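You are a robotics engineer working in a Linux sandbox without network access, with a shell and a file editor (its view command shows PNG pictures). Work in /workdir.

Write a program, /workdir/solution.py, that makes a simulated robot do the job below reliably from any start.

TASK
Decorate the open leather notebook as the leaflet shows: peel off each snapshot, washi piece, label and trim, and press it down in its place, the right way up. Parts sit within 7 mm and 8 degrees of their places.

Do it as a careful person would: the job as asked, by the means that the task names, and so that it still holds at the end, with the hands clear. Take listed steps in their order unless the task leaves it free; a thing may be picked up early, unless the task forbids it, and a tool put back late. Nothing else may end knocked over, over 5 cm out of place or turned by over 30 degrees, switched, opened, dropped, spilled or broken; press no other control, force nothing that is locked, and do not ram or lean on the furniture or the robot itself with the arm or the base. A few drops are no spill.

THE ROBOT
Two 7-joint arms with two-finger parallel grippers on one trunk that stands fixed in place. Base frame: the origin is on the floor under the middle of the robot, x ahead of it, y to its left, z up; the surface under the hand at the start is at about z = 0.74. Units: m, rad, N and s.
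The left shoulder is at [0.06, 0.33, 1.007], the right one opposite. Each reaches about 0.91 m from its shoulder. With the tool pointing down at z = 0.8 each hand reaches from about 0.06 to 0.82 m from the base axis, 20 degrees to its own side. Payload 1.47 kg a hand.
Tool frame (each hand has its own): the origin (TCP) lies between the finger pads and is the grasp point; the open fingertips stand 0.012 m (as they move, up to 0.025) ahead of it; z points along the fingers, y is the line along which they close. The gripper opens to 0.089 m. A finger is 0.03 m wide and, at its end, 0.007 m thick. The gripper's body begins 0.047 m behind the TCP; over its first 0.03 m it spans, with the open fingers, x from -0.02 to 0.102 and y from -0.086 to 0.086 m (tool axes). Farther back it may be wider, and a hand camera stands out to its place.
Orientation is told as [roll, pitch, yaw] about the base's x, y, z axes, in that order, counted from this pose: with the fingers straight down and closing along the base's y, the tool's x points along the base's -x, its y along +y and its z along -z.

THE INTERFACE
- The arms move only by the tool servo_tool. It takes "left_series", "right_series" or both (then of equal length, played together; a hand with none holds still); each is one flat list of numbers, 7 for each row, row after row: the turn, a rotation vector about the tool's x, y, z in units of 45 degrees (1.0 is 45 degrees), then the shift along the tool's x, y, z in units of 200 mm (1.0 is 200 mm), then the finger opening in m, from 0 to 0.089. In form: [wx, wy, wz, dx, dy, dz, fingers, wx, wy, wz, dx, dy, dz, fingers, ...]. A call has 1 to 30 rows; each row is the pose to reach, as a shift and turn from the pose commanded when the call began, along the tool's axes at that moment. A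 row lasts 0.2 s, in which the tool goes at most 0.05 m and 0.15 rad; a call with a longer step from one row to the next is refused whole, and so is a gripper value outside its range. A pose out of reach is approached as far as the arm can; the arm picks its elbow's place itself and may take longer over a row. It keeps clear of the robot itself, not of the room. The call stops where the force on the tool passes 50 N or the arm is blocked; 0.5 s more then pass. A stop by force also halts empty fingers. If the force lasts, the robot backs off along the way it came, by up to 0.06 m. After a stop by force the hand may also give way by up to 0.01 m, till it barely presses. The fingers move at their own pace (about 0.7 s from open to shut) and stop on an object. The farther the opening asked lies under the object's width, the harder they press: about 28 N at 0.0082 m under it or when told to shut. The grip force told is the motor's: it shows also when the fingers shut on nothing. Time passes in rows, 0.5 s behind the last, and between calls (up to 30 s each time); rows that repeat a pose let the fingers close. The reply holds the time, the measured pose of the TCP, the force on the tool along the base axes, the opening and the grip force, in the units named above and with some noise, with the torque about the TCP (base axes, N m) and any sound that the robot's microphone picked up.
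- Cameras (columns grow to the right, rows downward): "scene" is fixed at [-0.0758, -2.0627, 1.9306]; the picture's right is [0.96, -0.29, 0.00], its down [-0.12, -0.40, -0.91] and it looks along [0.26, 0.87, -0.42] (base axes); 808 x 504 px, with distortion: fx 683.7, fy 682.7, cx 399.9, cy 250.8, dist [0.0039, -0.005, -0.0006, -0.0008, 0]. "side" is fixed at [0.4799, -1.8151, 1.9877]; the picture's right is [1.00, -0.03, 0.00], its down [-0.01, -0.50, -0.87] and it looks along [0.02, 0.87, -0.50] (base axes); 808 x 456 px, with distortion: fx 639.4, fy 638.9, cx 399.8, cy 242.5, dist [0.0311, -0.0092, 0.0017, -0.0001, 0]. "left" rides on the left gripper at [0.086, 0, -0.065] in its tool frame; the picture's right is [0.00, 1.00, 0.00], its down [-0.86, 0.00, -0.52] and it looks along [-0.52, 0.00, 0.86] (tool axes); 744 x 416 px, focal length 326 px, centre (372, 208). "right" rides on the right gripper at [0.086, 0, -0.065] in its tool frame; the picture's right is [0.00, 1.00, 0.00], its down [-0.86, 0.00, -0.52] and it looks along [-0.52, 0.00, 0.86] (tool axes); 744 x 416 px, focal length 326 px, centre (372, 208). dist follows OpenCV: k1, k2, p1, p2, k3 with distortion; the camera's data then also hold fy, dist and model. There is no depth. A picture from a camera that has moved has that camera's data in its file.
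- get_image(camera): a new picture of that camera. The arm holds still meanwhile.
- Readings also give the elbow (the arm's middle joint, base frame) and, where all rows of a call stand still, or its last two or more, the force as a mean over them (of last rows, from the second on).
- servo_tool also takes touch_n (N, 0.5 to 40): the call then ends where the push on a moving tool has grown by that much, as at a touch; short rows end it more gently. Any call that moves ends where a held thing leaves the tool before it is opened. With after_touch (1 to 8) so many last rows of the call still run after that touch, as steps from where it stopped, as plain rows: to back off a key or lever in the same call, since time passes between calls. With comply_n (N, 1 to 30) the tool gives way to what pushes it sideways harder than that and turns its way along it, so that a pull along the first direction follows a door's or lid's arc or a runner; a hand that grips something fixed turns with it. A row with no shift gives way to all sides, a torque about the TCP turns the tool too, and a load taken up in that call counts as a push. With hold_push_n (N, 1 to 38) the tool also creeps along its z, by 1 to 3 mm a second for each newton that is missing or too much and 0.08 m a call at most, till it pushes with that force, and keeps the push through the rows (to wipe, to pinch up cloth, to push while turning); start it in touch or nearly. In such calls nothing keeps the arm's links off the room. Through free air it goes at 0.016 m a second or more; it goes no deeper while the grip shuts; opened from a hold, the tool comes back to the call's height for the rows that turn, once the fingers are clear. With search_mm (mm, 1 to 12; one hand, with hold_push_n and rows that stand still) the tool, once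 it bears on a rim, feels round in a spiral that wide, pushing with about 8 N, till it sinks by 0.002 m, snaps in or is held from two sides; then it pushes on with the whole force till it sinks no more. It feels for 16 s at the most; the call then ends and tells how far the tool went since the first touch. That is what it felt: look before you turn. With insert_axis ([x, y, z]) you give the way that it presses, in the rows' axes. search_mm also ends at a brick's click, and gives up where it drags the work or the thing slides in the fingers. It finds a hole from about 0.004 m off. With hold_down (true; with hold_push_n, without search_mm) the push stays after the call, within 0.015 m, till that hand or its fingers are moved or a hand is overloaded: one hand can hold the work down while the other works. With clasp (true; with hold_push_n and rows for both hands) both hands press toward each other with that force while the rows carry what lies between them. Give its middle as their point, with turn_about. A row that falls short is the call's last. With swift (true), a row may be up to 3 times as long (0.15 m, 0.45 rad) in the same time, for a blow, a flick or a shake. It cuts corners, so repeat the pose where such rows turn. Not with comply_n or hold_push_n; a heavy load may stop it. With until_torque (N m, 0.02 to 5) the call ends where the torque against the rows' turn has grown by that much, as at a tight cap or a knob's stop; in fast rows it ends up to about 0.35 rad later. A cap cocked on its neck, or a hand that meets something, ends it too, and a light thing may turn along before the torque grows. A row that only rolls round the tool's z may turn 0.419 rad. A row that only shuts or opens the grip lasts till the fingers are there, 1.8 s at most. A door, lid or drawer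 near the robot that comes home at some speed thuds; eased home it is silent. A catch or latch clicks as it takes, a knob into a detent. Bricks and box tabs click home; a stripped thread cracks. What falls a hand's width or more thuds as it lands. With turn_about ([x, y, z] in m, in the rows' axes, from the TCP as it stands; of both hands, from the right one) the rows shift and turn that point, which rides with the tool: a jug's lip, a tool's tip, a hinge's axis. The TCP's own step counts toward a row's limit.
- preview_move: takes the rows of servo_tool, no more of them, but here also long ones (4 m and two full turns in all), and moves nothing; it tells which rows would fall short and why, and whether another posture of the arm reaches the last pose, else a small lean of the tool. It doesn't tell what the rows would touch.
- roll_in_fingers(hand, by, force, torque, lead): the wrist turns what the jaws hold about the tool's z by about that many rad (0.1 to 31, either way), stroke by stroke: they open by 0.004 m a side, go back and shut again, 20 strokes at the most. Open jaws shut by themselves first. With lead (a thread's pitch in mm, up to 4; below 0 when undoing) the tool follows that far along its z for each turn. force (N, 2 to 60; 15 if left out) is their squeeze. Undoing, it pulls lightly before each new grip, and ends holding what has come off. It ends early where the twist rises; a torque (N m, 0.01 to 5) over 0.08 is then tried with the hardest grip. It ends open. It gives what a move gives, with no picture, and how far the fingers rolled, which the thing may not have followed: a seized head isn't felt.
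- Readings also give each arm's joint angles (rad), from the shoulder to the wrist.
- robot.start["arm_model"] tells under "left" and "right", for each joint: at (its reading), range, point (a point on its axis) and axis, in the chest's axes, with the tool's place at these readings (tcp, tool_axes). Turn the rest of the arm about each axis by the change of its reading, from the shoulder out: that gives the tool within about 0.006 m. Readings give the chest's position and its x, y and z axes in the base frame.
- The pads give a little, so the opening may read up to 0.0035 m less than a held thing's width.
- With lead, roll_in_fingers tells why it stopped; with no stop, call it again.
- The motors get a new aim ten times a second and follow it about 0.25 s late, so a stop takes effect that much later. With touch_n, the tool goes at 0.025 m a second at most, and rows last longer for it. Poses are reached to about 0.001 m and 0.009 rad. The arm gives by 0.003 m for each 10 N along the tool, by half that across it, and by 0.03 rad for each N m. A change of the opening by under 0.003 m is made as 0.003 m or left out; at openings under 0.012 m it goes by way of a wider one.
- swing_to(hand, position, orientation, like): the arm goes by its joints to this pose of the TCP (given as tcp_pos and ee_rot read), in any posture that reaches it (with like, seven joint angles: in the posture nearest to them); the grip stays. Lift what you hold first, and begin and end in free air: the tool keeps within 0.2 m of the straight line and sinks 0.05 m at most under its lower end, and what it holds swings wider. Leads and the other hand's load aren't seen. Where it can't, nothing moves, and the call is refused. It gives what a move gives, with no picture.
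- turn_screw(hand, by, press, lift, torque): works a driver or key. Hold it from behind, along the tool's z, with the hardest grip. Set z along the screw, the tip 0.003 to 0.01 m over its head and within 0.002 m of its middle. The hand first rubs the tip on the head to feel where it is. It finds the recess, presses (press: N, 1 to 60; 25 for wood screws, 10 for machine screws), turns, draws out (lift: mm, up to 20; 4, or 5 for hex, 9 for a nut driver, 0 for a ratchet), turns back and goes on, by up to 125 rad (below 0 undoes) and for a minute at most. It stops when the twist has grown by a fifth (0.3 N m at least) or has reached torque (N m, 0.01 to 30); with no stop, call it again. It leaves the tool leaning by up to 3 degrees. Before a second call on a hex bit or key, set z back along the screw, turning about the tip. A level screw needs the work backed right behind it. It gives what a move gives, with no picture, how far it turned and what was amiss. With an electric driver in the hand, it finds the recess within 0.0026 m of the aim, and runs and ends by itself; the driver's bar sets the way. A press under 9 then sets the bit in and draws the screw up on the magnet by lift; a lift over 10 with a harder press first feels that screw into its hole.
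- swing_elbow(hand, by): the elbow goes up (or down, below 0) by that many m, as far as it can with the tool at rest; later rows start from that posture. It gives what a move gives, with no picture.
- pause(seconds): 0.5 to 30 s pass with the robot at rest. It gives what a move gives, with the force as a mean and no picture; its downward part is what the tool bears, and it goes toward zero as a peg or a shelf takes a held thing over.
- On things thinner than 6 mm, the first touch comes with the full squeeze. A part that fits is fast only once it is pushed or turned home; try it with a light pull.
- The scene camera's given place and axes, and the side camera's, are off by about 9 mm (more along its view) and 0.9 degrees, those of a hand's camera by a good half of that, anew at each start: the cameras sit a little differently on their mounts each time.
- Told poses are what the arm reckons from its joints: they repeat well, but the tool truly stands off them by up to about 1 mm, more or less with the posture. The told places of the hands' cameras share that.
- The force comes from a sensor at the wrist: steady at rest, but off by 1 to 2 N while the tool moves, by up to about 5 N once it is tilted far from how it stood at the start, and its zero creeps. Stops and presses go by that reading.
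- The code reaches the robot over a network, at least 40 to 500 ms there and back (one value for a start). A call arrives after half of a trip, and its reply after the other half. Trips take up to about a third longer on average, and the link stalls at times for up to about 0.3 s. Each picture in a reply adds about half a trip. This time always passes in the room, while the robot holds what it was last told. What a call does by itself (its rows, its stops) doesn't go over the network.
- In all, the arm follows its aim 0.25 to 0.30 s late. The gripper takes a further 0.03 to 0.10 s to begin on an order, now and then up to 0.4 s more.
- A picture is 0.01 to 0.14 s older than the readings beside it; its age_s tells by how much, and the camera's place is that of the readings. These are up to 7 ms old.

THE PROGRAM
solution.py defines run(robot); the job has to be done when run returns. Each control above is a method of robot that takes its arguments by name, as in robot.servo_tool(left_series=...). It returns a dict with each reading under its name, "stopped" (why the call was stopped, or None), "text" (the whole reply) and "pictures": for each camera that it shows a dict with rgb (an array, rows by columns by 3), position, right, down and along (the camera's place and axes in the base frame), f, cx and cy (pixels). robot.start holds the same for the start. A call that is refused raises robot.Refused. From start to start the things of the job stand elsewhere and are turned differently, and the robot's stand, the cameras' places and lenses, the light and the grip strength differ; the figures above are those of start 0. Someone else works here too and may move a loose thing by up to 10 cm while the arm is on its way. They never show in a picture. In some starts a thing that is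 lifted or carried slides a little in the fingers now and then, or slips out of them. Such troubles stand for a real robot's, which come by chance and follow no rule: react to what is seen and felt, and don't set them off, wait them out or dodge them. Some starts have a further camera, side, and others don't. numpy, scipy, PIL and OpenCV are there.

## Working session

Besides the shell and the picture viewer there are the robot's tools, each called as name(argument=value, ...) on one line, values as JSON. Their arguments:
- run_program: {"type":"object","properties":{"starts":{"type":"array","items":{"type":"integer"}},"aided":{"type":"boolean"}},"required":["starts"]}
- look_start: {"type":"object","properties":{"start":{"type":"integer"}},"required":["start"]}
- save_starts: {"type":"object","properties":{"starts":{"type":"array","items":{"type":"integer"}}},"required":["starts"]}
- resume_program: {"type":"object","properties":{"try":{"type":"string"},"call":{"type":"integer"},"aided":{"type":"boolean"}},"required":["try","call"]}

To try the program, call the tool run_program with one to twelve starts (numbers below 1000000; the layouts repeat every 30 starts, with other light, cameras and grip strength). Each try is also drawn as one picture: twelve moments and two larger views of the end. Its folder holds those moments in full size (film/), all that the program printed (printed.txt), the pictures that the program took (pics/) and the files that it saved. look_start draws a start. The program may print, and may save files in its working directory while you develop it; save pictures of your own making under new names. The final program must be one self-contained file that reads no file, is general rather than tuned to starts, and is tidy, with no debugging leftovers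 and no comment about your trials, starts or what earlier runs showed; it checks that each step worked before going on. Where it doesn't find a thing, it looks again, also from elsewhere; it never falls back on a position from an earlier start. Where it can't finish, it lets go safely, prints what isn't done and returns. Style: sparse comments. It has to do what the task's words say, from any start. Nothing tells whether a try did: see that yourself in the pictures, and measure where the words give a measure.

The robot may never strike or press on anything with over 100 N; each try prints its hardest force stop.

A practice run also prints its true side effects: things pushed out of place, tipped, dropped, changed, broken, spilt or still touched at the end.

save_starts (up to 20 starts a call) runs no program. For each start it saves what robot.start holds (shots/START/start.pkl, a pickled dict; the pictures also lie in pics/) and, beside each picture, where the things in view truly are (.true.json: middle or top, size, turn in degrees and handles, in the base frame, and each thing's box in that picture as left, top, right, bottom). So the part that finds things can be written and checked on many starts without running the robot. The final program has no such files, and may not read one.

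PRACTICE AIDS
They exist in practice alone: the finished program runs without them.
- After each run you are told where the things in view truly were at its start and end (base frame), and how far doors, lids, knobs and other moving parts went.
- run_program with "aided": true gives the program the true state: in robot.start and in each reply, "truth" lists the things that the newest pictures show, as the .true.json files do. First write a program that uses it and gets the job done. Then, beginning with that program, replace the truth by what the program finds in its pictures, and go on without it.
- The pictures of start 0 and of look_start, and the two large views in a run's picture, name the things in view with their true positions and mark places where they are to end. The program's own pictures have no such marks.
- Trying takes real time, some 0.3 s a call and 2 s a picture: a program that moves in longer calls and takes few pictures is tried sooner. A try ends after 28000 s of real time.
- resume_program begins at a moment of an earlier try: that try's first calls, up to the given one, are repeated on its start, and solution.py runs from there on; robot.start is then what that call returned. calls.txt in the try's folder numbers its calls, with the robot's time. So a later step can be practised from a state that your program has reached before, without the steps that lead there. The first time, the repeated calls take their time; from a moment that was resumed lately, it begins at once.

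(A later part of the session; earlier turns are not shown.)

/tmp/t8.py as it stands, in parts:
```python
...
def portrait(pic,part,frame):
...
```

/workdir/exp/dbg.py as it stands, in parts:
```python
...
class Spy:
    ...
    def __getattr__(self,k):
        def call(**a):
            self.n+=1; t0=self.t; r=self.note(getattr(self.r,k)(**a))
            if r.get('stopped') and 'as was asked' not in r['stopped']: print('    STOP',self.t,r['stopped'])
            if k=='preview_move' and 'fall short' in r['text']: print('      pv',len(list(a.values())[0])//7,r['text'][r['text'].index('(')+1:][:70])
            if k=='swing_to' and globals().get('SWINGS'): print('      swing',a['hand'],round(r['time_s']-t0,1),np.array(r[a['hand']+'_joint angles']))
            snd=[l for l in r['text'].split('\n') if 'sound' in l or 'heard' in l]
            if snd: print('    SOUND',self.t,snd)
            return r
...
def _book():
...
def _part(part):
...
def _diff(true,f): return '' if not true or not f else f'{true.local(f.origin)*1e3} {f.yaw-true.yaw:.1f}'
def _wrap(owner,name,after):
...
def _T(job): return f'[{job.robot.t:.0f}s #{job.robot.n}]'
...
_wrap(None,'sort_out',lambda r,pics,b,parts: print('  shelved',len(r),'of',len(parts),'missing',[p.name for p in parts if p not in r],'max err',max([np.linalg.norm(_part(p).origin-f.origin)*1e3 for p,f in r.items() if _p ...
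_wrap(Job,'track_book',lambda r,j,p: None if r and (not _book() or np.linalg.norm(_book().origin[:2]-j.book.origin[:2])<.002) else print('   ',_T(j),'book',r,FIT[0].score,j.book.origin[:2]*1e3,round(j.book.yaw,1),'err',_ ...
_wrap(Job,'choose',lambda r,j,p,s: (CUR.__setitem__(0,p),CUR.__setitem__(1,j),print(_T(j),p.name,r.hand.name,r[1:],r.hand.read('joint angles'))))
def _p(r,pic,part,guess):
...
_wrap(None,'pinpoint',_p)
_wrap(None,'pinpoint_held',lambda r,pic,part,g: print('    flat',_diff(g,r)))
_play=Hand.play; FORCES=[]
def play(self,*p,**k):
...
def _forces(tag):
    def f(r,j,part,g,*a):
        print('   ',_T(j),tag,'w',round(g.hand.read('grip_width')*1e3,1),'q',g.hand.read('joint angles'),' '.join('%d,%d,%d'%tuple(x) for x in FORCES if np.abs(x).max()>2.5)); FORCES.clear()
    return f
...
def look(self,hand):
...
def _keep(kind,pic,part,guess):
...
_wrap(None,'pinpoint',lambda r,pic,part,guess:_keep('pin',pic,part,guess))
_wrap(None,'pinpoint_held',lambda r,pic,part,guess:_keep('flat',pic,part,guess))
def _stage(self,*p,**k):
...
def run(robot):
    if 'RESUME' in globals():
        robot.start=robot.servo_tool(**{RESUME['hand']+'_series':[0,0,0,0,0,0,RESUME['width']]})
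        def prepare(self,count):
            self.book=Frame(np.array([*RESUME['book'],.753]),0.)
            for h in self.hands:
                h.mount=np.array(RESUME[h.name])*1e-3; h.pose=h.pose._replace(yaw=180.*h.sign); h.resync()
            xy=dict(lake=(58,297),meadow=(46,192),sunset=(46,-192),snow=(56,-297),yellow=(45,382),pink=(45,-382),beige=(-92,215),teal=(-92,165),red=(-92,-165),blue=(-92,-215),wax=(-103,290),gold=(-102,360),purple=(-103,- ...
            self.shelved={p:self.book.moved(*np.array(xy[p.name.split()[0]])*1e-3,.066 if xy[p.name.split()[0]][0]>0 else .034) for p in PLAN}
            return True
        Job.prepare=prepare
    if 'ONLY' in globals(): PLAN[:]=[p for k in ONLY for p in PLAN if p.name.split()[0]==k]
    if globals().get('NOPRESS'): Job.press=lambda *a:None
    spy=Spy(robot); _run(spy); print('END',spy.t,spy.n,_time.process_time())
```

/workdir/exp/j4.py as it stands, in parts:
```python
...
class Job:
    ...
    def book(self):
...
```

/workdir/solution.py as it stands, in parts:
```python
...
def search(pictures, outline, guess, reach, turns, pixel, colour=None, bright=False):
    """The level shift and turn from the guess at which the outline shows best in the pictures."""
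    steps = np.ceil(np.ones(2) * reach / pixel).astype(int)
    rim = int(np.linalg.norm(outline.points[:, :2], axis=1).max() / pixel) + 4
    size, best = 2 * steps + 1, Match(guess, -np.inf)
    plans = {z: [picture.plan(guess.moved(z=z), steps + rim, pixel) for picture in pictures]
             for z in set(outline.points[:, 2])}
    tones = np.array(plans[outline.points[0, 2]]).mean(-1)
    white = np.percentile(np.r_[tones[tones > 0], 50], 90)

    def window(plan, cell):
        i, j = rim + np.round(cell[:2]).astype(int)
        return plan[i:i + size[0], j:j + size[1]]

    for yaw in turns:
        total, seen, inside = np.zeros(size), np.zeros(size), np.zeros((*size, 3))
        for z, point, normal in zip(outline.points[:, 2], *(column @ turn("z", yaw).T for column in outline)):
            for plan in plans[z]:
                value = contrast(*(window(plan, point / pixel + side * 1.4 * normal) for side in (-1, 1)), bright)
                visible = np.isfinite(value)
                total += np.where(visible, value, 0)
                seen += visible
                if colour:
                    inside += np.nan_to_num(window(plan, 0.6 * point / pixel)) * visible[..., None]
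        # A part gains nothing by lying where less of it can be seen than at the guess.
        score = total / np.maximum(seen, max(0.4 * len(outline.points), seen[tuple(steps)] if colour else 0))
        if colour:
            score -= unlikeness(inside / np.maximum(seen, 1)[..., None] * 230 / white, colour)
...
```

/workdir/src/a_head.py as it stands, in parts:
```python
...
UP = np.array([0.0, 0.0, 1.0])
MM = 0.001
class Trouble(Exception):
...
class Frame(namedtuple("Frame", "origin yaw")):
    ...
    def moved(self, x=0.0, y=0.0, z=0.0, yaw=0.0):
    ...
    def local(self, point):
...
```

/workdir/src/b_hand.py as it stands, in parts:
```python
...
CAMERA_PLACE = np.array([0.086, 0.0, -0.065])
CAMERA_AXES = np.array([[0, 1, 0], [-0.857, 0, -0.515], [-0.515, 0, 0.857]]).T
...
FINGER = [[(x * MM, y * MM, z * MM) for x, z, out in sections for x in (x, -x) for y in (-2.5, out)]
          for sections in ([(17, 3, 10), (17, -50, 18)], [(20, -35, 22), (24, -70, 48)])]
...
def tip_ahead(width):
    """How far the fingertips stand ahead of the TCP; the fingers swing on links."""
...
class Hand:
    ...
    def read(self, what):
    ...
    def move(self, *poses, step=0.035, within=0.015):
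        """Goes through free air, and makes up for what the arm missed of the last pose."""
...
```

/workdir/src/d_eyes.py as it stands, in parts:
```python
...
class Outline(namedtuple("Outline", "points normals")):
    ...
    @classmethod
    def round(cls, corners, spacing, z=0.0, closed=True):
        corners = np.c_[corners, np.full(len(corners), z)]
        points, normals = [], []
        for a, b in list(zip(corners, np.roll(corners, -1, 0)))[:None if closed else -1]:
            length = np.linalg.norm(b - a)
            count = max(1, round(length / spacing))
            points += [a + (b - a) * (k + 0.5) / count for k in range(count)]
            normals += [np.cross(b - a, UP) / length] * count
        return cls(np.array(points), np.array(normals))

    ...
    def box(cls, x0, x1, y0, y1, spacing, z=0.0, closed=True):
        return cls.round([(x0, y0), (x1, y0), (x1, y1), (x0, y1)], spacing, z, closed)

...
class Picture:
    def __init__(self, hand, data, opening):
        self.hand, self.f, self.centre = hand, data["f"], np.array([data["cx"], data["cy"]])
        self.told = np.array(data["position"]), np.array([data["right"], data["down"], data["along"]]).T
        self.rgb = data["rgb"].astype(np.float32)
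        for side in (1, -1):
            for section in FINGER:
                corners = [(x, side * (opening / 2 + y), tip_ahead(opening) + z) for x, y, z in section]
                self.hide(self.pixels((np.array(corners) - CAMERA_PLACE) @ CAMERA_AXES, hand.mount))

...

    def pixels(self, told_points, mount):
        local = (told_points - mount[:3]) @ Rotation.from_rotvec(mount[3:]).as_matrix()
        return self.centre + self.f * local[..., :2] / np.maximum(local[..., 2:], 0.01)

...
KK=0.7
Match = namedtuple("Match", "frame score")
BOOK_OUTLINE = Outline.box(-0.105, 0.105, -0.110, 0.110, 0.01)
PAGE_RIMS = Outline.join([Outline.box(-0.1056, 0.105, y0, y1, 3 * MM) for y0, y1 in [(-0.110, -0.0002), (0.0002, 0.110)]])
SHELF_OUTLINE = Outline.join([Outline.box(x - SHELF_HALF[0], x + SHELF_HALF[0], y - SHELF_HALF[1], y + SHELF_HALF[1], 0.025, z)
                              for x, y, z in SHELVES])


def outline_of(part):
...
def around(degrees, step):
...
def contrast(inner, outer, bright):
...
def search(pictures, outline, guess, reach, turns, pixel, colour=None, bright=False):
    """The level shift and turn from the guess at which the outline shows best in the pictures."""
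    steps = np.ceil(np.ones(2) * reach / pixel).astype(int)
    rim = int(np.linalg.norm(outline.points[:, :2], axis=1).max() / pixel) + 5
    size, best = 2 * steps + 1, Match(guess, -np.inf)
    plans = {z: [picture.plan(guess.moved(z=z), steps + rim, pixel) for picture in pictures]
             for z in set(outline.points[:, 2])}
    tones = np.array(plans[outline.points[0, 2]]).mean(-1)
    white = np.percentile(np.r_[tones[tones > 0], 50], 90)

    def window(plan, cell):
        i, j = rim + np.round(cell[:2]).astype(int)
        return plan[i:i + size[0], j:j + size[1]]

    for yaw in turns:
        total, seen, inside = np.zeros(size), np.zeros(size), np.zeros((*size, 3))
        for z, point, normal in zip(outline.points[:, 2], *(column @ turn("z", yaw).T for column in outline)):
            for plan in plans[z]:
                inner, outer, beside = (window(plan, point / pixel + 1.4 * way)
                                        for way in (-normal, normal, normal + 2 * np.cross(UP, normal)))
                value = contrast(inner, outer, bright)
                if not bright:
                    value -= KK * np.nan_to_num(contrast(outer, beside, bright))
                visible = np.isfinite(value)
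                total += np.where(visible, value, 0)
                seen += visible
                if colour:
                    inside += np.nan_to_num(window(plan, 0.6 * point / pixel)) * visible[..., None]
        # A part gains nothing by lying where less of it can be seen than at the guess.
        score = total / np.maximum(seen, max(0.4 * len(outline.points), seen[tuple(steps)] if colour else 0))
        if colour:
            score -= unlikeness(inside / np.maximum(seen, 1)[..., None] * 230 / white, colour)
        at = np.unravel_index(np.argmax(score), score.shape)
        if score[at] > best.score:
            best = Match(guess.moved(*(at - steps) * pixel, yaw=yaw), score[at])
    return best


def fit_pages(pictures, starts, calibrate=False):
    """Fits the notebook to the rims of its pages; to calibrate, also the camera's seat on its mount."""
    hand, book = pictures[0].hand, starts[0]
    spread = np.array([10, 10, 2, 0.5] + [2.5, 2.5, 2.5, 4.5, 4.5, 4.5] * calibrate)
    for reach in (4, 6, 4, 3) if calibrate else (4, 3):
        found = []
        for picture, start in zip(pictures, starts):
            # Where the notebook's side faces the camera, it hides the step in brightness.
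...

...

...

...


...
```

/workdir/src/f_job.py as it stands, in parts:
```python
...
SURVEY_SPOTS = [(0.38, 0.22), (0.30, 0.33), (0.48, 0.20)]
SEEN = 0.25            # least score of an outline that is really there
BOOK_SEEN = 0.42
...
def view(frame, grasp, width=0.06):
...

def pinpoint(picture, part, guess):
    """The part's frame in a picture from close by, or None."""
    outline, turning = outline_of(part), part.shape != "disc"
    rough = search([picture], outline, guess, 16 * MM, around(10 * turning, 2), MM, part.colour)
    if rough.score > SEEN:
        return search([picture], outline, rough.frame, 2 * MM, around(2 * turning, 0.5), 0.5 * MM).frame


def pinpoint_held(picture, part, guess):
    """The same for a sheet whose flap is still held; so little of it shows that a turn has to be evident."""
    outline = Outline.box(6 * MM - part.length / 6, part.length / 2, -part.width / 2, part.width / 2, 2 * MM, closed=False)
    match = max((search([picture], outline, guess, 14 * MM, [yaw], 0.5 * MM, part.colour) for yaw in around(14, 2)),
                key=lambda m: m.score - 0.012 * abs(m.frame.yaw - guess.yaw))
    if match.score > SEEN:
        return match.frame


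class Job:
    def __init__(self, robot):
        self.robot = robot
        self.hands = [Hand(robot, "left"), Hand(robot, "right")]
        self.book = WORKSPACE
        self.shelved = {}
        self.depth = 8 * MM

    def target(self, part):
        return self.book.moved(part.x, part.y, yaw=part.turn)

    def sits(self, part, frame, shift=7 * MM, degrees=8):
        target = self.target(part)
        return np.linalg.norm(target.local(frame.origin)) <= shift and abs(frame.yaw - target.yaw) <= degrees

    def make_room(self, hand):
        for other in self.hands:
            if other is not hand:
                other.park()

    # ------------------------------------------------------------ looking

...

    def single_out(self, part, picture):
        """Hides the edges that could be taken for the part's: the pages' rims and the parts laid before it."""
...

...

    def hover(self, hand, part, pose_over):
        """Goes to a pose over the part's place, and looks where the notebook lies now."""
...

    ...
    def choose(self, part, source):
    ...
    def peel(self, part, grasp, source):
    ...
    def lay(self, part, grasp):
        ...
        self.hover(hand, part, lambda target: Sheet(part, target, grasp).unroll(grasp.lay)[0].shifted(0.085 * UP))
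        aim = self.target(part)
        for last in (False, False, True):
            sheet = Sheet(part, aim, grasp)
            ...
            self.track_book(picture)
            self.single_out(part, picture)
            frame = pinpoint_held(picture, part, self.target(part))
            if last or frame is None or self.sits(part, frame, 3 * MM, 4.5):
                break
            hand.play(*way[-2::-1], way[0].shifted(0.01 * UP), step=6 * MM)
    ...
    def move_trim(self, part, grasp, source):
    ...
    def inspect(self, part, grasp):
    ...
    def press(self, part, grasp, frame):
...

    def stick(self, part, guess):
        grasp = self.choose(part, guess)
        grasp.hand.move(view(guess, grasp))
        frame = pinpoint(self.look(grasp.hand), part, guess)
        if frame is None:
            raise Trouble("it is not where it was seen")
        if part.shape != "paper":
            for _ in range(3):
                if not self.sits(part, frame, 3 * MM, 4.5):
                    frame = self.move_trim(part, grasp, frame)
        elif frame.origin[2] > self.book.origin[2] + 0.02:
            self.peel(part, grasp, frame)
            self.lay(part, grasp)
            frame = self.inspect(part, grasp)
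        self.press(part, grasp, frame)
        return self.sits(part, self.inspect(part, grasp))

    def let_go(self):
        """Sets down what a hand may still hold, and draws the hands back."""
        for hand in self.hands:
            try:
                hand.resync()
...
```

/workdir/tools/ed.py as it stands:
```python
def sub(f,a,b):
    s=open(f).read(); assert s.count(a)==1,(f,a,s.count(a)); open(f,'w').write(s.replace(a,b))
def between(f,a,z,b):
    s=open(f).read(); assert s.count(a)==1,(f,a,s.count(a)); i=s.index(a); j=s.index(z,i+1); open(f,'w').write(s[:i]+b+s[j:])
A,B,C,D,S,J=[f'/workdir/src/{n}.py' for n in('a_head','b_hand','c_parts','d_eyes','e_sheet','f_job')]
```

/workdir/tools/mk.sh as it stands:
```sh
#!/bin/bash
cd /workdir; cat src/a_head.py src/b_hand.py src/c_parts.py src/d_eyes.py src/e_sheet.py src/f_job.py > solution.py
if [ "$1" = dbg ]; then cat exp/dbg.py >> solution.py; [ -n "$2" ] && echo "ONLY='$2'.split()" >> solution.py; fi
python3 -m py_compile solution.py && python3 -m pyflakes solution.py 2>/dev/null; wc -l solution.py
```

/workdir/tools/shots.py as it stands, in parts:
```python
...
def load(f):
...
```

View /workdir/view/a.png

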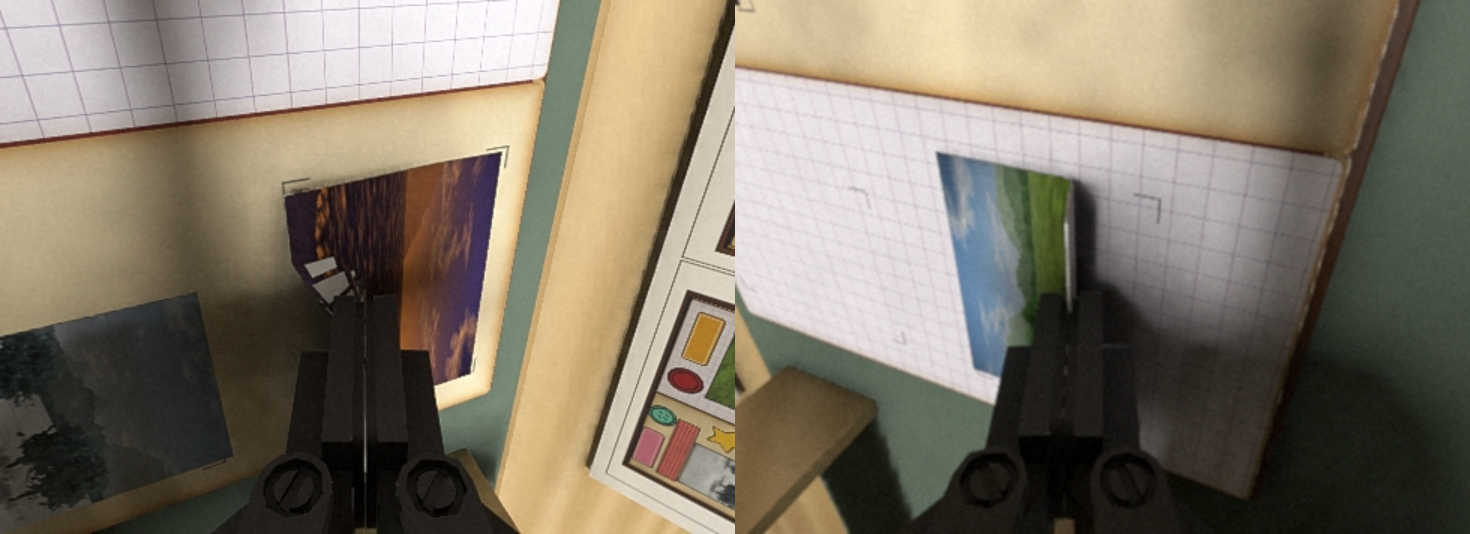

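```bash
cd /workdir; python3 - <<'E'
exec(open('tools/ed.py').read())
sub(D,'''                inner, outer, beside = (window(plan, point / pixel + 1.4 * way)
                                        for way in (-normal, normal, normal + 2 * np.cross(UP, normal)))
                value = contrast(inner, outer, bright)
                if not bright:
                    value -= KK * np.nan_to_num(contrast(outer, beside, bright))
''','''                value = contrast(*(window(plan, point / pixel + side * 1.4 * normal) for side in (-1, 1)), bright)
''')
sub(D,"/ pixel) + 5","/ pixel) + 4")
sub(D,"KK=0.7\n","")
sub(D,'''        # A part gains nothing by lying where less of it can be seen than at the guess.
        score = total / np.maximum(seen, max(0.4 * len(outline.points), seen[tuple(steps)] if colour else 0))
''','''        score = total / np.maximum(seen, 0.4 * len(outline.points))
''')
between(D,"        for side in (1, -1):\n            for section","    def pixels(",'''        fingers = np.zeros(self.rgb.shape[:2], np.uint8)
        for side in (1, -1):
            for section in FINGER:
                corners = [(x, side * (opening / 2 + y), tip_ahead(opening) + z) for x, y, z in section]
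                pixels = self.pixels((np.array(corners) - CAMERA_PLACE) @ CAMERA_AXES, hand.mount)
                cv2.fillConvexPoly(fingers, cv2.convexHull(pixels.astype(np.int32)), 1)
        self.rgb[fingers > 0] = np.nan

''')
sub(D,"z=0.0, closed=True):\n        corners","z=0.0):\n        corners")
sub(D,"for a, b in list(zip(corners, np.roll(corners, -1, 0)))[:None if closed else -1]:","for a, b in zip(corners, np.roll(corners, -1, 0)):")
sub(D,"spacing, z=0.0, closed=True):","spacing, z=0.0):")
sub(D,"spacing, z, closed)","spacing, z)")
sub(D,'''def fit_pages(''','''def pinpoint(picture, part, guess):
    """The part's frame in a picture from close by, or None."""
    outline, turning = outline_of(part), part.shape != "disc"
    rough = search([picture], outline, guess, 16 * MM, around(10 * turning, 2), MM, part.colour)
    if rough.score > SEEN:
        return search([picture], outline, rough.frame, 2 * MM, around(2 * turning, 0.5), FINE).frame


def detail(plan):
    """The print without the shading, and where it is in sight."""
    tone, seen = np.nan_to_num(np.log(plan + 20)), np.isfinite(plan).astype(np.float32)
    fine, coarse = (cv2.GaussianBlur(tone, (0, 0), blur) / (cv2.GaussianBlur(seen, (0, 0), blur) + 1e-6) for blur in (1, 6))
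    return (fine - coarse) * seen, seen


def portray(picture, part, frame):
    """How a sheet will look on a pale page."""
    half = np.array([part.length, part.width]) / 2 / FINE
    white = np.nanpercentile(picture.plan(frame, (half + 16).astype(int), FINE).mean(-1), 95)
    sheet = picture.plan(frame, (half - 1).astype(int), FINE)
    return detail(np.pad(sheet, ((5, 5), (5, 5), (0, 0)), constant_values=0.85 * white))[0]


def recognise(picture, portrait, guess):
    """The frame at which a portrait shows in a picture from close by, or None."""
    steps, best = round(18 * MM / FINE), Match(None, PRINT_SEEN)
    for frame in (guess.moved(yaw=yaw) for yaw in around(16, 1)):
        plan, seen = detail(picture.plan(frame, np.array(portrait.shape[:2]) // 2 + steps, FINE))
        both, found, sought = (cv2.matchTemplate(a, b, cv2.TM_CCORR) for a, b in
                               [(plan, portrait), (plan ** 2, np.ones_like(portrait)), (seen, portrait ** 2)])
        score = both / np.sqrt(found.clip(1e-3) * sought.clip(max(sought[steps, steps], 1e-3)))
        at = np.unravel_index(np.argmax(score), score.shape)
        if score[at] > best.score:
            best = Match(frame.moved(*(np.array(at) - steps) * FINE), score[at])
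    return best.frame


def fit_pages(''')
sub(D,'''Match = namedtuple("Match", "frame score")
''','''Match = namedtuple("Match", "frame score")
FINE = 0.5 * MM        # pixel of a close look
SEEN = 0.25            # least scores of what is really there: a part's outline, its print, the notebook
PRINT_SEEN = 0.42
BOOK_SEEN = 0.42
RIM_SEEN = 15          # least count of rim points that fit, each way
''')
between(J,"SEEN = 0.25  ","PRESS =","")
between(J,"def pinpoint(","class Job:","")
between(J,"    def single_out(","    def hover(","")
sub(J,"        self.shelved = {}\n","        self.shelved, self.portraits = {}, {}\n")
sub(J,'''            self.single_out(part, picture)
            frame = pinpoint_held(picture, part, self.target(part))
            if last or frame is None or self.sits(part, frame, 3 * MM, 4.5):
''','''            frame = recognise(picture, flat, self.target(part))
            if last or frame is None or self.sits(part, frame, 2.5 * MM, 3):
''')
sub(J,'''        aim = self.target(part)
        for last''','''        aim, flat = self.target(part), self.portraits[part].copy()
        flat[:len(flat) // 3 + 7] = 0
        for last''')
sub(J,'''        self.single_out(part, picture)
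        frame = pinpoint(picture, part, self.target(part))
''','''        if part in self.portraits:
            frame = recognise(picture, self.portraits[part], self.target(part))
        else:
            frame = pinpoint(picture, part, self.target(part))
''')
between(J,"    def stick(","    def let_go(",'''    def stick(self, part, guess):
        grasp, paper = self.choose(part, guess), part.shape == "paper"
        if not paper or guess.origin[2] > self.book.origin[2] + 0.02:
            grasp.hand.move(view(guess, grasp))
            picture = self.look(grasp.hand)
            frame = pinpoint(picture, part, guess)
            if frame is None:
                raise Trouble("it is not where it was seen")
            if paper:
                self.portraits[part] = portray(picture, part, frame)
                self.peel(part, grasp, frame)
                self.lay(part, grasp)
        if paper:
            frame = self.inspect(part, grasp)
        for _ in range(3):
            if not paper and not self.sits(part, frame, 3 * MM, 4.5):
                frame = self.move_trim(part, grasp, frame)
        self.press(part, grasp, frame)
        return self.sits(part, self.inspect(part, grasp))

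''')
s=open('exp/dbg.py').read()
s=s.replace("_wrap(None,'pinpoint_held',lambda r,pic,part,g: print('    flat',_diff(g,r)))\n","""def _r(r,pic,look,g):
    part=CUR[0]; j=CUR[1]; flat=not look[0].any()
    print('   ',_T(j),'flat' if flat else 'onpage',_diff(g,r) or 'NONE',*([] if flat or not _book() else ['TRUE OFF',_diff(_book().moved(part.x,part.y,yaw=part.turn),_part(part))]))
_wrap(None,'recognise',_r)
""")
s=s.replace("_wrap(None,'pinpoint_held',lambda r,pic,part,guess:_keep('flat',pic,part,guess))","_wrap(None,'recognise',lambda r,pic,look,guess:_keep('pin' if look[0].any() else 'flat',pic,CUR[0],guess))")
s=s.replace("print(_T(j),p.name,r.hand.name,r[1:],r.hand.read('joint angles'))","print(_T(j),p.name,r.hand.name,r[1:])")
s=s.replace("if k=='preview_move' and","if k=='preview_move' and globals().get('SWINGS') and")
s=s.replace("'q',g.hand.read('joint angles'),","*(['q',g.hand.read('joint angles')] if tag=='peel' else []),")
s=s.replace("if np.abs(x).max()>2.5)); FORCES","if np.abs(x).max()>2.5 and (tag!='press' or not 14<x[2]<25))); FORCES")
s=s.replace("<.002) else","<.003) else")
s=s.replace("print('END',spy.t,spy.n,_time.process_time())","print('END',spy.t,spy.n,_time.process_time(),'book',CUR[1] and (CUR[1].book.origin*1e3,round(CUR[1].book.yaw,1)))")
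open('exp/dbg.py','w').write(s)
E
cat > tools/score.py <<'E'
exec(open('/workdir/tools/shots.py').read())
def evaluate(files,thr=3):
    out=[]; import time
    for f in files:
        p,part,g,t,d=load(f); on=g.origin[2]<.77
        if on and part.shape=='paper':
            L=look.copy()
            if d['kind']=='flat': L[:len(L)//3+7]=0; t=t.moved(-part.length/6*(1-np.cos(np.radians(68))))
            t0=time.time(); r=recognise(p,L,g); dt=time.time()-t0
        else:
            r=pinpoint(p,part,g)
            if part.shape=='paper' and r: look=portray(p,part,r)
        kind=d['kind']+('P' if on else 'S')+part.shape[0]
        e=t.local(r.origin)[:2]*1e3 if r else np.array([99,99]); y=0 if part.shape=='disc' else r.yaw-t.yaw if r else 99
        out.append((kind,*e,y))
        if np.hypot(*e)>thr or abs(y)>2.9: print('  ',f[5:8],f[-7:-4],kind,part.name,e,round(y,1))
    for k in sorted({o[0] for o in out}):
        a=np.array([o[1:] for o in out if o[0]==k]); print(k,len(a),'rms',np.sqrt((a**2).mean(0)))
    print(dt)
if __name__=='__main__': evaluate(sorted(sum((glob.glob(f'runs/{a}*/shot*.pkl') for a in sys.argv[1:]),[])))
E
python3 tools/score.py 056 059 061; tools/mk.sh dbg
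```

```text
   056 005 flatPp yellow label [ 3.69 -5.64] -1.1
   061 006 flatPp sunset snapshot [ 6.38 -1.31] 0.9
flatPp 16 rms [2.41 1.66 0.7 ]
pinPd 4 rms [1.27 1.37 0.  ]
pinPh 2 rms [0.38 0.81 1.95]
pinPp 24 rms [1.06 0.99 0.69]
pinPs 2 rms [1.02 0.83 1.16]
pinSd 2 rms [1.51 0.69 0.  ]
pinSh 1 rms [0.32 0.8  1.92]
pinSp 15 rms [0.82 1.07 0.5 ]
pinSs 1 rms [0.5  0.53 1.08]
0.34168457984924316
935 solution.py
```

run_program(starts=[33,34,81,46], aided=true)

```text
start 33: the program ran to its end; ended at 1029 s after 566 calls; force stops 0; side effects: vane was changed; pressed on vane with the arm or base; picture: runs/062_start33/film.png
truly, at the start (base frame, m): small lake snapshot middle [0.598, 0.347, 0.819], turned -90.0 degrees; small meadow snapshot middle [0.586, 0.242, 0.819], turned -90.0 degrees; small sunset snapshot middle [0.586, -0.142, 0.819], turned -90.0 degrees; small snow snapshot middle [0.596, -0.247, 0.819], turned -90.0 degrees; long beige washi piece middle [0.448, 0.265, 0.787], turned 0.0 degrees; long teal washi piece middle [0.448, 0.215, 0.787], turned 0.0 degrees; long red washi piece middle [0.448, -0.115, 0.787], turned 0.0 degrees; long blue washi piece middle [0.448, -0.165, 0.787], turned 0.0 degrees; yellow caption label middle [0.585, 0.432, 0.819], turned 0.0 degrees; pink caption label middle [0.585, -0.332, 0.819], turned 0.0 degrees; stick-on wax seal middle [0.437, 0.34, 0.79], turned -90.0 degrees; stick-on gold star middle [0.438, 0.41, 0.79], turned -90.0 degrees; stick-on purple heart middle [0.437, -0.24, 0.79], turned -90.0 degrees; stick-on mint button middle [0.437, -0.31, 0.79], turned -90.0 degrees; sticker project board middle [0.505, 0.05, 0.779], turned -90.0 degrees; open leather notebook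 middle [0.54, 0.05, 0.75], turned -90.0 degrees
truly, at the end (base frame, m): small lake snapshot middle [0.542, 0.426, 0.804], turned 92.0 degrees; small meadow snapshot middle [0.496, 0.103, 0.753], turned -90.0 degrees; small sunset snapshot middle [0.604, -0.006, 0.753], turned -90.0 degrees; small snow snapshot middle [0.514, -0.018, 0.753], turned -90.0 degrees; long beige washi piece middle [0.449, 0.265, 0.787], turned 0.0 degrees; long teal washi piece middle [0.449, 0.215, 0.787], turned 0.0 degrees; long red washi piece middle [0.466, -0.012, 0.753], turned -90.0 degrees; long blue washi piece middle [0.597, 0.066, 0.753], turned -1.0 degrees; yellow caption label middle [0.587, 0.432, 0.816], turned 0.0 degrees; pink caption label middle [0.586, -0.332, 0.819], turned -1.0 degrees; stick-on wax seal middle [0.45, 0.074, 0.755], turned -90.0 degrees; stick-on gold star middle [0.493, 0.029, 0.755], turned -90.0 degrees; stick-on purple heart middle [0.532, 0.03, 0.755], turned -91.0 degrees; stick-on mint button middle [0.443, 0.024, 0.755], turned -90.0 degrees
ing ['yellow label'] max err 1.5816822363854086
[824s #430] yellow label left (270, 1, 32, 68)
    [827s #432] onpage NONE TRUE OFF [-309.8  138.1   59. ] 90.0
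yellow label: it does not show at its place
[846s #440] spot_book True 0.67 [ 1. -1.  0.] 0.0
  shelved 5 of 5 missing [] max err 7.674282967736337
[864s #448] yellow label left (270, 1, 32, 68)
    [869s #450] pinpoint 0.47 from guess [ 0.  -1.6  0. ] 0.5 err [-2.5  0.2  7. ] 0.5 
yellow label: it is not between the fingers
[887s #460] wax seal left (180, 0, 90, 90)
    [890s #462] pinpoint 0.57 from guess [ 0.5 -0.5  0. ] 0.0 err [1.5 0.2 0. ] 0.0 
    [908s #476] pinpoint 0.55 from guess [ 0.5 -0.5  0. ] 0.0 err [2. 0. 0.] 0.0 TRUE OFF [ 0.4 -0.7  0. ] 0.0
    [908s #476] move_trim w 59.5 
    [913s #479] press w 0.0 
    [914s #481] pinpoint 0.62 from guess [ 0.5 -0.5  0. ] 0.0 err [ 2.3 -0.1  0. ] 0.0 TRUE OFF [-0.6 -0.7  0. ] 0.0
[918s #484] gold star left (180, 0, 90, 90)
    [921s #486] pinpoint 0.53 from guess [ 1. -2.  0.] 0.0 err [1.5 0.  0. ] 0.0 
    [940s #499] pinpoint 0.49 from guess [0.5 0.  0. ] 0.0 err [1.1 0.1 0. ] 0.0 TRUE OFF [ 0.4 -0.4  0. ] 0.0
    [940s #499] move_trim w 59.5 
    [945s #502] press w 0.0 
    [946s #504] pinpoint 0.48 from guess [ 0.5 -0.5  0. ] 0.0 err [ 1.3 -0.2  0. ] 0.1 TRUE OFF [0.4 0.6 0. ] 0.0
[952s #508] purple heart right (-180, 0, 90, 90)
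    [954s #510] pinpoint 0.44 from guess [0.6 0.5 0. ] -4.0 err [1.6 0.3 0. ] -4.0 
    [972s #523] pinpoint 0.45 from guess [-0.5 -1.5  0. ] 5.0 err [ 0.8 -1.2  0. ] 1.0 TRUE OFF [-0.6 -0.5  0. ] 4.0
    [972s #523] move_trim w 60.5 
    [988s #536] pinpoint 0.45 from guess [-1.  -0.5  0. ] -2.5 err [ 1.3 -0.4  0. ] -1.5 TRUE OFF [-1.6 -0.5  0. ] -1.0
    [988s #536] move_trim w 60.5 0,0,3
    [993s #539] press w 0.0 
    [994s #541] pinpoint 0.44 from guess [0.5 0.5 0. ] -2.5 err [ 0.8 -0.4  0. ] -1.5 TRUE OFF [ 0.4 -0.5  0. ] -1.0
[998s #544] mint button right (-180, 0, 90, 90)
    [1000s #546] pinpoint 0.47 from guess [1.  0.5 0. ] 0.0 err [ 1.5 -1.   0. ] 0.0 
    [1018s #559] pinpoint 0.48 from guess [-1. -1.  0.] 0.0 err [ 1.8 -1.5  0. ] -0.1 TRUE OFF [-1.4 -0.7  0. ] 0.0
    [1018s #559] move_trim w 59.5 
    [1023s #562] press w 0.0 
    [1024s #564] pinpoint 0.47 from guess [-0.5 -0.5  0. ] 0.0 err [ 2.5 -0.8  0. ] -0.1 TRUE OFF [-1.4 -0.7  0. ] 0.0
Not done: lake snapshot, teal washi, beige washi, pink label, yellow label
END 1028.4 566 48.229483538 book (array([537.6,  47.9, 753. ]), np.float64(-0.1))

start 34: the program ran to its end; ended at 1198 s after 656 calls; force stops 0; side effects: none; picture: runs/062_start34/film.png
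truly, at the start (base frame, m): small lake snapshot middle [0.498, 0.397, 0.819], turned -90.0 degrees; small meadow snapshot middle [0.486, 0.292, 0.819], turned -90.0 degrees; small sunset snapshot middle [0.486, -0.092, 0.819], turned -90.0 degrees; small snow snapshot middle [0.496, -0.197, 0.819], turned -90.0 degrees; long beige washi piece middle [0.348, 0.315, 0.787], turned 0.0 degrees; long teal washi piece middle [0.348, 0.265, 0.787], turned 0.0 degrees; long red washi piece middle [0.348, -0.065, 0.787], turned 0.0 degrees; long blue washi piece middle [0.348, -0.115, 0.787], turned 0.0 degrees; yellow caption label middle [0.485, 0.482, 0.819], turned 0.0 degrees; pink caption label middle [0.485, -0.282, 0.819], turned 0.0 degrees; stick-on wax seal middle [0.337, 0.39, 0.79], turned -90.0 degrees; stick-on gold star middle [0.338, 0.46, 0.79], turned -90.0 degrees; stick-on purple heart middle [0.337, -0.19, 0.79], turned -90.0 degrees; stick-on mint button middle [0.337, -0.26, 0.79], turned -90.0 degrees; sticker project board middle [0.405, 0.1, 0.779], turned -90.0 degrees; open leather notebook middle [0.44, 0.1, 0.75], turned -90.0 degrees
truly, at the end (base frame, m): small lake snapshot middle [0.533, 0.176, 0.753], turned -88.0 degrees; small meadow snapshot middle [0.433, 0.167, 0.753], turned -88.0 degrees; small sunset snapshot middle [0.546, 0.06, 0.753], turned -89.0 degrees; small snow snapshot middle [0.461, 0.048, 0.753], turned -87.0 degrees; long beige washi piece middle [0.478, 0.17, 0.753], turned -87.0 degrees; long teal washi piece middle [0.385, 0.275, 0.787], turned 2.0 degrees; long red washi piece middle [0.375, -0.056, 0.787], turned 2.0 degrees; long blue washi piece middle [0.41, -0.068, 0.787], turned -62.0 degrees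; yellow caption label middle [0.388, 0.182, 0.753], turned -88.0 degrees; pink caption label middle [0.388, 0.036, 0.753], turned -87.0 degrees; stick-on wax seal middle [0.388, 0.136, 0.755], turned -88.0 degrees; stick-on gold star middle [0.434, 0.092, 0.755], turned -87.0 degrees; stick-on purple heart middle [0.472, 0.093, 0.755], turned -84.0 degrees; stick-on mint button middle [0.384, 0.086, 0.755], turned -88.0 degrees
-2,9
    [991s #522] onpage [-0.   1.5  0. ] 1.0 TRUE OFF [1.1 2.6 0. ] 1.0
    [1002s #527] press w 0.0 
    [1003s #529] onpage [0.5 1.5 0. ] 1.0 TRUE OFF [1.1 2.6 0. ] 1.0
[1011s #534] yellow label left (270, 1, 32, 68)
    [1015s #536] pinpoint 0.49 from guess [ 1.5 -1.   0. ] 0.5 err [-1.5  0.6 -0.4] 0.8 
    [1028s #542] peel w 0.4 q [ 0.8 -0.8 -1.1  2.9  0.6 -0.5  0.3] 
    [1038s #548] flat [ 1. -0.  0.] -1.0
    [1046s #552] lay w 22.4 -1,0,4 -1,3,13 1,0,8
    [1048s #554] onpage [ 1.5 -0.   0. ] 0.0 TRUE OFF [1.2 0.6 0. ] 0.0
    [1059s #559] press w 0.0 
    [1061s #561] onpage [ 1. -0.  0.] 0.0 TRUE OFF [1.2 0.6 0. ] 0.0
[1064s #564] wax seal left (180, 0, 90, 90)
    [1068s #566] pinpoint 0.6 from guess [0.5 0.5 0. ] 0.0 err [ 0.7  0.4 -0.4] 0.2 
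    [1088s #579] pinpoint 0.57 from guess [0.5 0.5 0. ] 0.0 err [ 1.4  1.1 -0.4] 0.6 TRUE OFF [-0.7  0.4  0. ] 0.0
    [1088s #579] move_trim w 60.0 
    [1094s #582] press w 0.0 
    [1095s #584] pinpoint 0.58 from guess [0.5 0.5 0. ] 0.0 err [ 0.4  1.7 -0.4] 0.6 TRUE OFF [-0.8 -0.6  0. ] 0.0
[1098s #587] gold star left (180, 0, 90, 90)
    [1102s #589] pinpoint 0.56 from guess [ 0.5 -1.   0. ] 0.0 err [-0.5  0.1 -0.4] 0.2 
    [1121s #602] pinpoint 0.53 from guess [-0.5  1.   0. ] 1.0 err [-0.7  1.7 -0.4] 0.6 TRUE OFF [-0.3  0.1  0. ] 1.0
    [1121s #602] move_trim w 59.7 
    [1126s #605] press w 0.0 
    [1127s #607] pinpoint 0.51 from guess [1. 0. 0.] 1.0 err [ 0.2  1.7 -0.4] 0.6 TRUE OFF [ 0.7 -0.9  0. ] 1.0
[1134s #611] purple heart right (-180, 0, 90, 90)
    [1136s #613] pinpoint 0.48 from guess [0.5 0.5 0. ] -3.0 err [ 0.5  1.3 -0.4] -2.8 
    [1154s #626] pinpoint 0.46 from guess [0.5 1.  0. ] -3.0 err [ 1.7  1.7 -0.4] -6.5 TRUE OFF [-1.3 -0.3  0. ] 4.0
    [1154s #626] move_trim w 60.4 
    [1160s #629] press w 0.0 -5,-4,14
    [1161s #631] pinpoint 0.48 from guess [-0.5  0.5  0. ] -0.5 err [ 0.   1.5 -0.4] -4.0 TRUE OFF [-0.3 -0.3  0. ] 4.0
[1166s #634] mint button right (-180, 0, 90, 90)
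    [1168s #636] pinpoint 0.47 from guess [1.5 0.5 0. ] 0.0 err [ 0.7  0.8 -0.4] 0.2 
    [1187s #649] pinpoint 0.43 from guess [-1.   0.5  0. ] 0.0 err [ 0.2  1.2 -0.4] 0.4 TRUE OFF [-1.3 -0.5  0. ] 0.0
    [1187s #649] move_trim w 59.7 
    [1192s #652] press w 0.0 
    [1194s #654] pinpoint 0.43 from guess [0.  0.5 0. ] 0.0 err [ 1.6  0.2 -0.4] 0.4 TRUE OFF [-1.3  0.5  0. ] 0.0
Not done: teal washi, blue washi, red washi
END 1197.8 656 60.242785592 book (array([476.1, 113.9, 752.6]), np.float64(2.4))

start 81: the program ran to its end; ended at 1108 s after 581 calls; force stops 0; side effects: vane was changed; pressed on vane with the arm or base; picture: runs/062_start81/film.png
truly, at the start (base frame, m): small lake snapshot middle [0.498, 0.247, 0.819], turned -90.0 degrees; small meadow snapshot middle [0.486, 0.142, 0.819], turned -90.0 degrees; small sunset snapshot middle [0.486, -0.242, 0.819], turned -90.0 degrees; small snow snapshot middle [0.496, -0.347, 0.819], turned -90.0 degrees; long beige washi piece middle [0.348, 0.165, 0.787], turned 0.0 degrees; long teal washi piece middle [0.348, 0.115, 0.787], turned 0.0 degrees; long red washi piece middle [0.348, -0.215, 0.787], turned 0.0 degrees; long blue washi piece middle [0.348, -0.265, 0.787], turned 0.0 degrees; yellow caption label middle [0.485, 0.332, 0.819], turned 0.0 degrees; pink caption label middle [0.485, -0.432, 0.819], turned 0.0 degrees; stick-on wax seal middle [0.337, 0.24, 0.79], turned -90.0 degrees; stick-on gold star middle [0.338, 0.31, 0.79], turned -90.0 degrees; stick-on purple heart middle [0.337, -0.34, 0.79], turned -90.0 degrees; stick-on mint button middle [0.337, -0.41, 0.79], turned -90.0 degrees; sticker project board middle [0.405, -0.05, 0.779], turned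 -90.0 degrees; open leather notebook middle [0.44, -0.05, 0.75], turned -90.0 degrees
truly, at the end (base frame, m): small lake snapshot middle [0.506, 0.02, 0.753], turned -90.0 degrees; small meadow snapshot middle [0.407, 0.01, 0.753], turned -89.0 degrees; small sunset snapshot middle [0.515, -0.098, 0.753], turned -90.0 degrees; small snow snapshot middle [0.426, -0.109, 0.753], turned -89.0 degrees; long beige washi piece middle [0.369, 0.025, 0.753], turned -88.0 degrees; long teal washi piece middle [0.473, -0.098, 0.753], turned -89.0 degrees; long red washi piece middle [0.375, -0.102, 0.753], turned -89.0 degrees; long blue washi piece middle [0.509, -0.024, 0.753], turned -1.0 degrees; yellow caption label middle [0.514, 0.334, 0.819], turned 8.0 degrees; pink caption label middle [0.482, -0.433, 0.819], turned 0.0 degrees; stick-on wax seal middle [0.361, -0.017, 0.756], turned -90.0 degrees; stick-on gold star middle [0.407, -0.064, 0.755], turned -83.0 degrees; stick-on purple heart middle [0.443, -0.062, 0.755], turned -87.0 degrees; stick-on mint button middle [0.357, -0.067, 0.756], turned -90.0 degrees
.1 -0.1 -5.3]
    [894s #440] peel w 0.4 q [ 0.  -0.3 -0.   3.1 -0.  -0.6  1.6] -2,-1,-7
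    [906s #446] flat NONE
    [915s #450] lay w 22.5 0,-1,14 -1,1,10 0,-2,6
    [916s #452] onpage [17.9  4.8  0. ] 1.0 TRUE OFF [-302.6  160.7   66. ] 97.0
    [928s #457] press w 0.0 -4,4,14
    [929s #459] onpage [-7.  6.  0.] 0.0 TRUE OFF [-302.6  159.7   66. ] 97.0
[933s #462] wax seal left (180, 0, 90, 90)
    [935s #464] pinpoint 0.62 from guess [4. 0. 0.] 0.0 err [ 0.5  0.3 -0.1] 0.0 
    [956s #477] pinpoint 0.53 from guess [0.5 1.  0. ] 0.0 err [ 0.9  0.4 -0.1] 0.7 TRUE OFF [-0.1  1.8  0. ] -1.0
    [956s #477] move_trim w 59.6 
    [962s #480] press w 0.0 
    [963s #482] pinpoint 0.54 from guess [0.5 0.5 0. ] 0.0 err [ 0.1  0.7 -0.1] 0.7 TRUE OFF [0.8 0.8 0. ] -1.0
[967s #485] gold star left (180, 0, 90, 90)
    [969s #487] pinpoint 0.62 from guess [ 4.5 -1.   0. ] -1.0 err [ 0.5  0.5 -0.1] -1.0 
    [989s #500] pinpoint 0.41 from guess [-2.4  1.6  0. ] 10.5 err [-1.9  2.  -0.1] -13.7 TRUE OFF [0.1 1.4 0. ] 24.0
    [989s #500] move_trim w 60.1 
    [1007s #513] pinpoint 0.48 from guess [ 0.4 -0.7  0. ] 10.0 err [ 0.  -0.2 -0.1] -6.3 TRUE OFF [1.1 0.3 0. ] 16.0
    [1007s #513] move_trim w 59.6 
    [1025s #526] pinpoint 0.51 from guess [ 2.  -0.4  0. ] 7.0 err [-0.1  0.2 -0.1] 0.7 TRUE OFF [3.1 0.3 0. ] 6.0
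    [1025s #526] move_trim w 59.6 
    [1030s #529] press w 0.0 -2,3,14
    [1032s #531] pinpoint 0.5 from guess [ 2.5 -1.4  0. ] 7.0 err [ 0.3  0.2 -0.1] 0.7 TRUE OFF [ 3.  -0.7  0. ] 6.0
[1038s #535] purple heart right (-180, 0, 90, 90)
    [1041s #537] pinpoint 0.5 from guess [1.  1.5 0. ] -2.0 err [ 1.5  0.8 -0.1] -2.0 
    [1062s #551] pinpoint 0.49 from guess [0.5 1.  0. ] -2.0 err [ 2.1  0.6 -0.1] -4.6 TRUE OFF [0.1 0.6 0. ] 2.0
    [1062s #551] move_trim w 60.5 
    [1068s #554] press w 0.0 
    [1069s #556] pinpoint 0.5 from guess [0. 1. 0.] -0.5 err [ 0.8  1.  -0.1] -3.1 TRUE OFF [0.1 0.6 0. ] 2.0
[1073s #559] mint button right (-180, 0, 90, 90)
    [1076s #561] pinpoint 0.5 from guess [0.  1.5 0. ] 0.0 err [-0.   0.2 -0.1] 0.0 
    [1096s #574] pinpoint 0.5 from guess [-0.5  0.5  0. ] 0.0 err [ 0.5 -0.2 -0.1] 0.4 TRUE OFF [0.2 1.9 0. ] -1.0
    [1096s #574] move_trim w 59.6 
    [1102s #577] press w 0.0 
    [1103s #579] pinpoint 0.52 from guess [0.5 1.  0. ] 0.0 err [ 1.   0.6 -0.1] 0.4 TRUE OFF [1.2 1.9 0. ] -1.0
Not done: beige washi, pink label, yellow label
END 1107.5 581 41.360392075 book (array([449. , -42.5, 752.9]), np.float64(0.4))

start 46: the program ran to its end; ended at 948 s after 588 calls; force stops 0; side effects: spread love on the floor; picture: runs/062_start46/film.png
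truly, at the start (base frame, m): small lake snapshot middle [0.648, 0.397, 0.819], turned -90.0 degrees; small meadow snapshot middle [0.636, 0.292, 0.819], turned -90.0 degrees; small sunset snapshot middle [0.636, -0.092, 0.819], turned -90.0 degrees; small snow snapshot middle [0.646, -0.197, 0.819], turned -90.0 degrees; long beige washi piece middle [0.498, 0.315, 0.787], turned 0.0 degrees; long teal washi piece middle [0.498, 0.265, 0.787], turned 0.0 degrees; long red washi piece middle [0.498, -0.065, 0.787], turned 0.0 degrees; long blue washi piece middle [0.498, -0.115, 0.787], turned 0.0 degrees; yellow caption label middle [0.635, 0.482, 0.819], turned 0.0 degrees; pink caption label middle [0.635, -0.282, 0.819], turned 0.0 degrees; stick-on wax seal middle [0.487, 0.39, 0.79], turned -90.0 degrees; stick-on gold star middle [0.488, 0.46, 0.79], turned -90.0 degrees; stick-on purple heart middle [0.487, -0.19, 0.79], turned -90.0 degrees; stick-on mint button middle [0.487, -0.26, 0.79], turned -90.0 degrees; sticker project board middle [0.555, 0.1, 0.779], turned -90.0 degrees; open leather notebook middle [0.59, 0.1, 0.75], turned -90.0 degrees
truly, at the end (base frame, m): small lake snapshot middle [0.644, 0.165, 0.753], turned -90.0 degrees; small meadow snapshot middle [0.651, 0.291, 0.819], turned -88.0 degrees; small sunset snapshot middle [0.657, 0.048, 0.753], turned -89.0 degrees; small snow snapshot middle [0.563, 0.036, 0.753], turned -93.0 degrees; long beige washi piece middle [0.591, 0.162, 0.753], turned -88.0 degrees; long teal washi piece middle [0.615, 0.051, 0.753], turned -89.0 degrees; long red washi piece middle [0.516, 0.047, 0.753], turned -90.0 degrees; long blue washi piece middle [0.646, 0.12, 0.753], turned 1.0 degrees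; yellow caption label middle [0.5, 0.175, 0.753], turned -89.0 degrees; pink caption label middle [0.2, -0.602, 0.002], turned 148.0 degrees; stick-on wax seal middle [0.5, 0.13, 0.755], turned -90.0 degrees; stick-on gold star middle [0.544, 0.085, 0.755], turned -89.0 degrees; stick-on purple heart middle [0.583, 0.085, 0.755], turned -87.0 degrees; stick-on mint button middle [0.496, 0.08, 0.755], turned -89.0 degrees
r 2.3020489101915387
[766s #457] pink label right (-90, 1, 56, 68)
    [771s #459] onpage NONE TRUE OFF [-29.6  -8.6  44. ] -63.0
pink label: it does not show at its place
    SOUND 779.8 ['heard: thud, thud']
[780s #466] yellow label left (270, 1, 32, 68)
    [784s #468] pinpoint 0.5 from guess [ 3.  -1.5  0. ] 0.0 err [ 1.  -0.7 -0.9] 0.0 
    [795s #474] peel w 0.4 q [-0.3  0.1  0.   2.2  2.2  0.3 -0.8] 
    [805s #480] flat [ 1.5 -1.5  0. ] -1.0
    [813s #484] lay w 22.0 -5,4,17 -1,-2,9
    [814s #486] onpage [ 1.5 -2.   0. ] 1.0 TRUE OFF [ 2.2 -1.9  0. ] 1.0
    [825s #491] press w 0.0 
    [826s #493] onpage [ 1.5 -2.   0. ] 0.0 TRUE OFF [ 2.2 -1.9  0. ] 1.0
[829s #496] wax seal left (180, 0, 90, 90)
    [832s #498] pinpoint 0.51 from guess [0.5 0.  0. ] 0.0 err [ 1.  -0.2 -0.9] 0.0 
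    [848s #511] pinpoint 0.51 from guess [0.  0.5 0. ] 0.0 err [ 1.2 -0.1 -0.9] 0.5 TRUE OFF [-1.6 -0.7  0. ] 0.0
    [848s #511] move_trim w 59.6 
    [853s #514] press w 0.0 
    [854s #516] pinpoint 0.5 from guess [-0.   0.5  0. ] 0.0 err [ 0.3 -0.  -0.9] 0.5 TRUE OFF [-0.6 -0.7  0. ] 0.0
[857s #519] gold star left (180, 0, 90, 90)
    [861s #521] pinpoint 0.48 from guess [ 1. -1.  0.] 1.0 err [ 0.   0.  -0.9] 1.0 
    [878s #534] pinpoint 0.41 from guess [0.  0.5 0. ] -0.0 err [-0.6 -0.2 -0.9] -0.5 TRUE OFF [ 0.4 -0.4  0. ] 1.0
    [878s #534] move_trim w 59.6 -2,-1,3
    [884s #537] press w 0.0 
    [885s #539] pinpoint 0.41 from guess [0.  0.5 0. ] 1.0 err [-0.4 -0.1 -0.9] 0.5 TRUE OFF [ 0.4 -0.4  0. ] 1.0
[890s #543] purple heart right (-180, 0, 90, 90)
    [892s #545] pinpoint 0.49 from guess [ 1.  -0.5  0. ] -2.5 err [ 1.5  1.3 -0.9] -2.5 
    [909s #558] pinpoint 0.47 from guess [1.  1.4 0. ] -3.0 err [ 2.   1.3 -0.9] -5.5 TRUE OFF [0.4 0.5 0. ] 3.0
    [909s #558] move_trim w 60.4 0,-2,3
    [914s #561] press w 0.0 
    [915s #563] pinpoint 0.47 from guess [0.5 1.5 0. ] -2.0 err [ 1.8  1.7 -0.9] -4.5 TRUE OFF [0.4 0.5 0. ] 3.0
[919s #566] mint button right (-180, 0, 90, 90)
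    [921s #568] pinpoint 0.49 from guess [1.5 0.5 0. ] 0.0 err [ 0.5  1.  -0.9] 0.0 
    [938s #581] pinpoint 0.45 from guess [-0.5  1.5  0. ] 0.0 err [ 0.4  1.3 -0.9] -0.6 TRUE OFF [0.6 0.3 0. ] 1.0
    [938s #581] move_trim w 59.6 
    [942s #584] press w 0.0 
    [943s #586] pinpoint 0.47 from guess [-1.   1.5  0. ] 0.0 err [ 0.3  1.5 -0.9] -0.5 TRUE OFF [0.6 0.3 0. ] 1.0
Not done: meadow snapshot, pink label
END 947.8 588 39.5811864 book (array([588.7, 105.1, 752.1]), np.float64(0.5))
```

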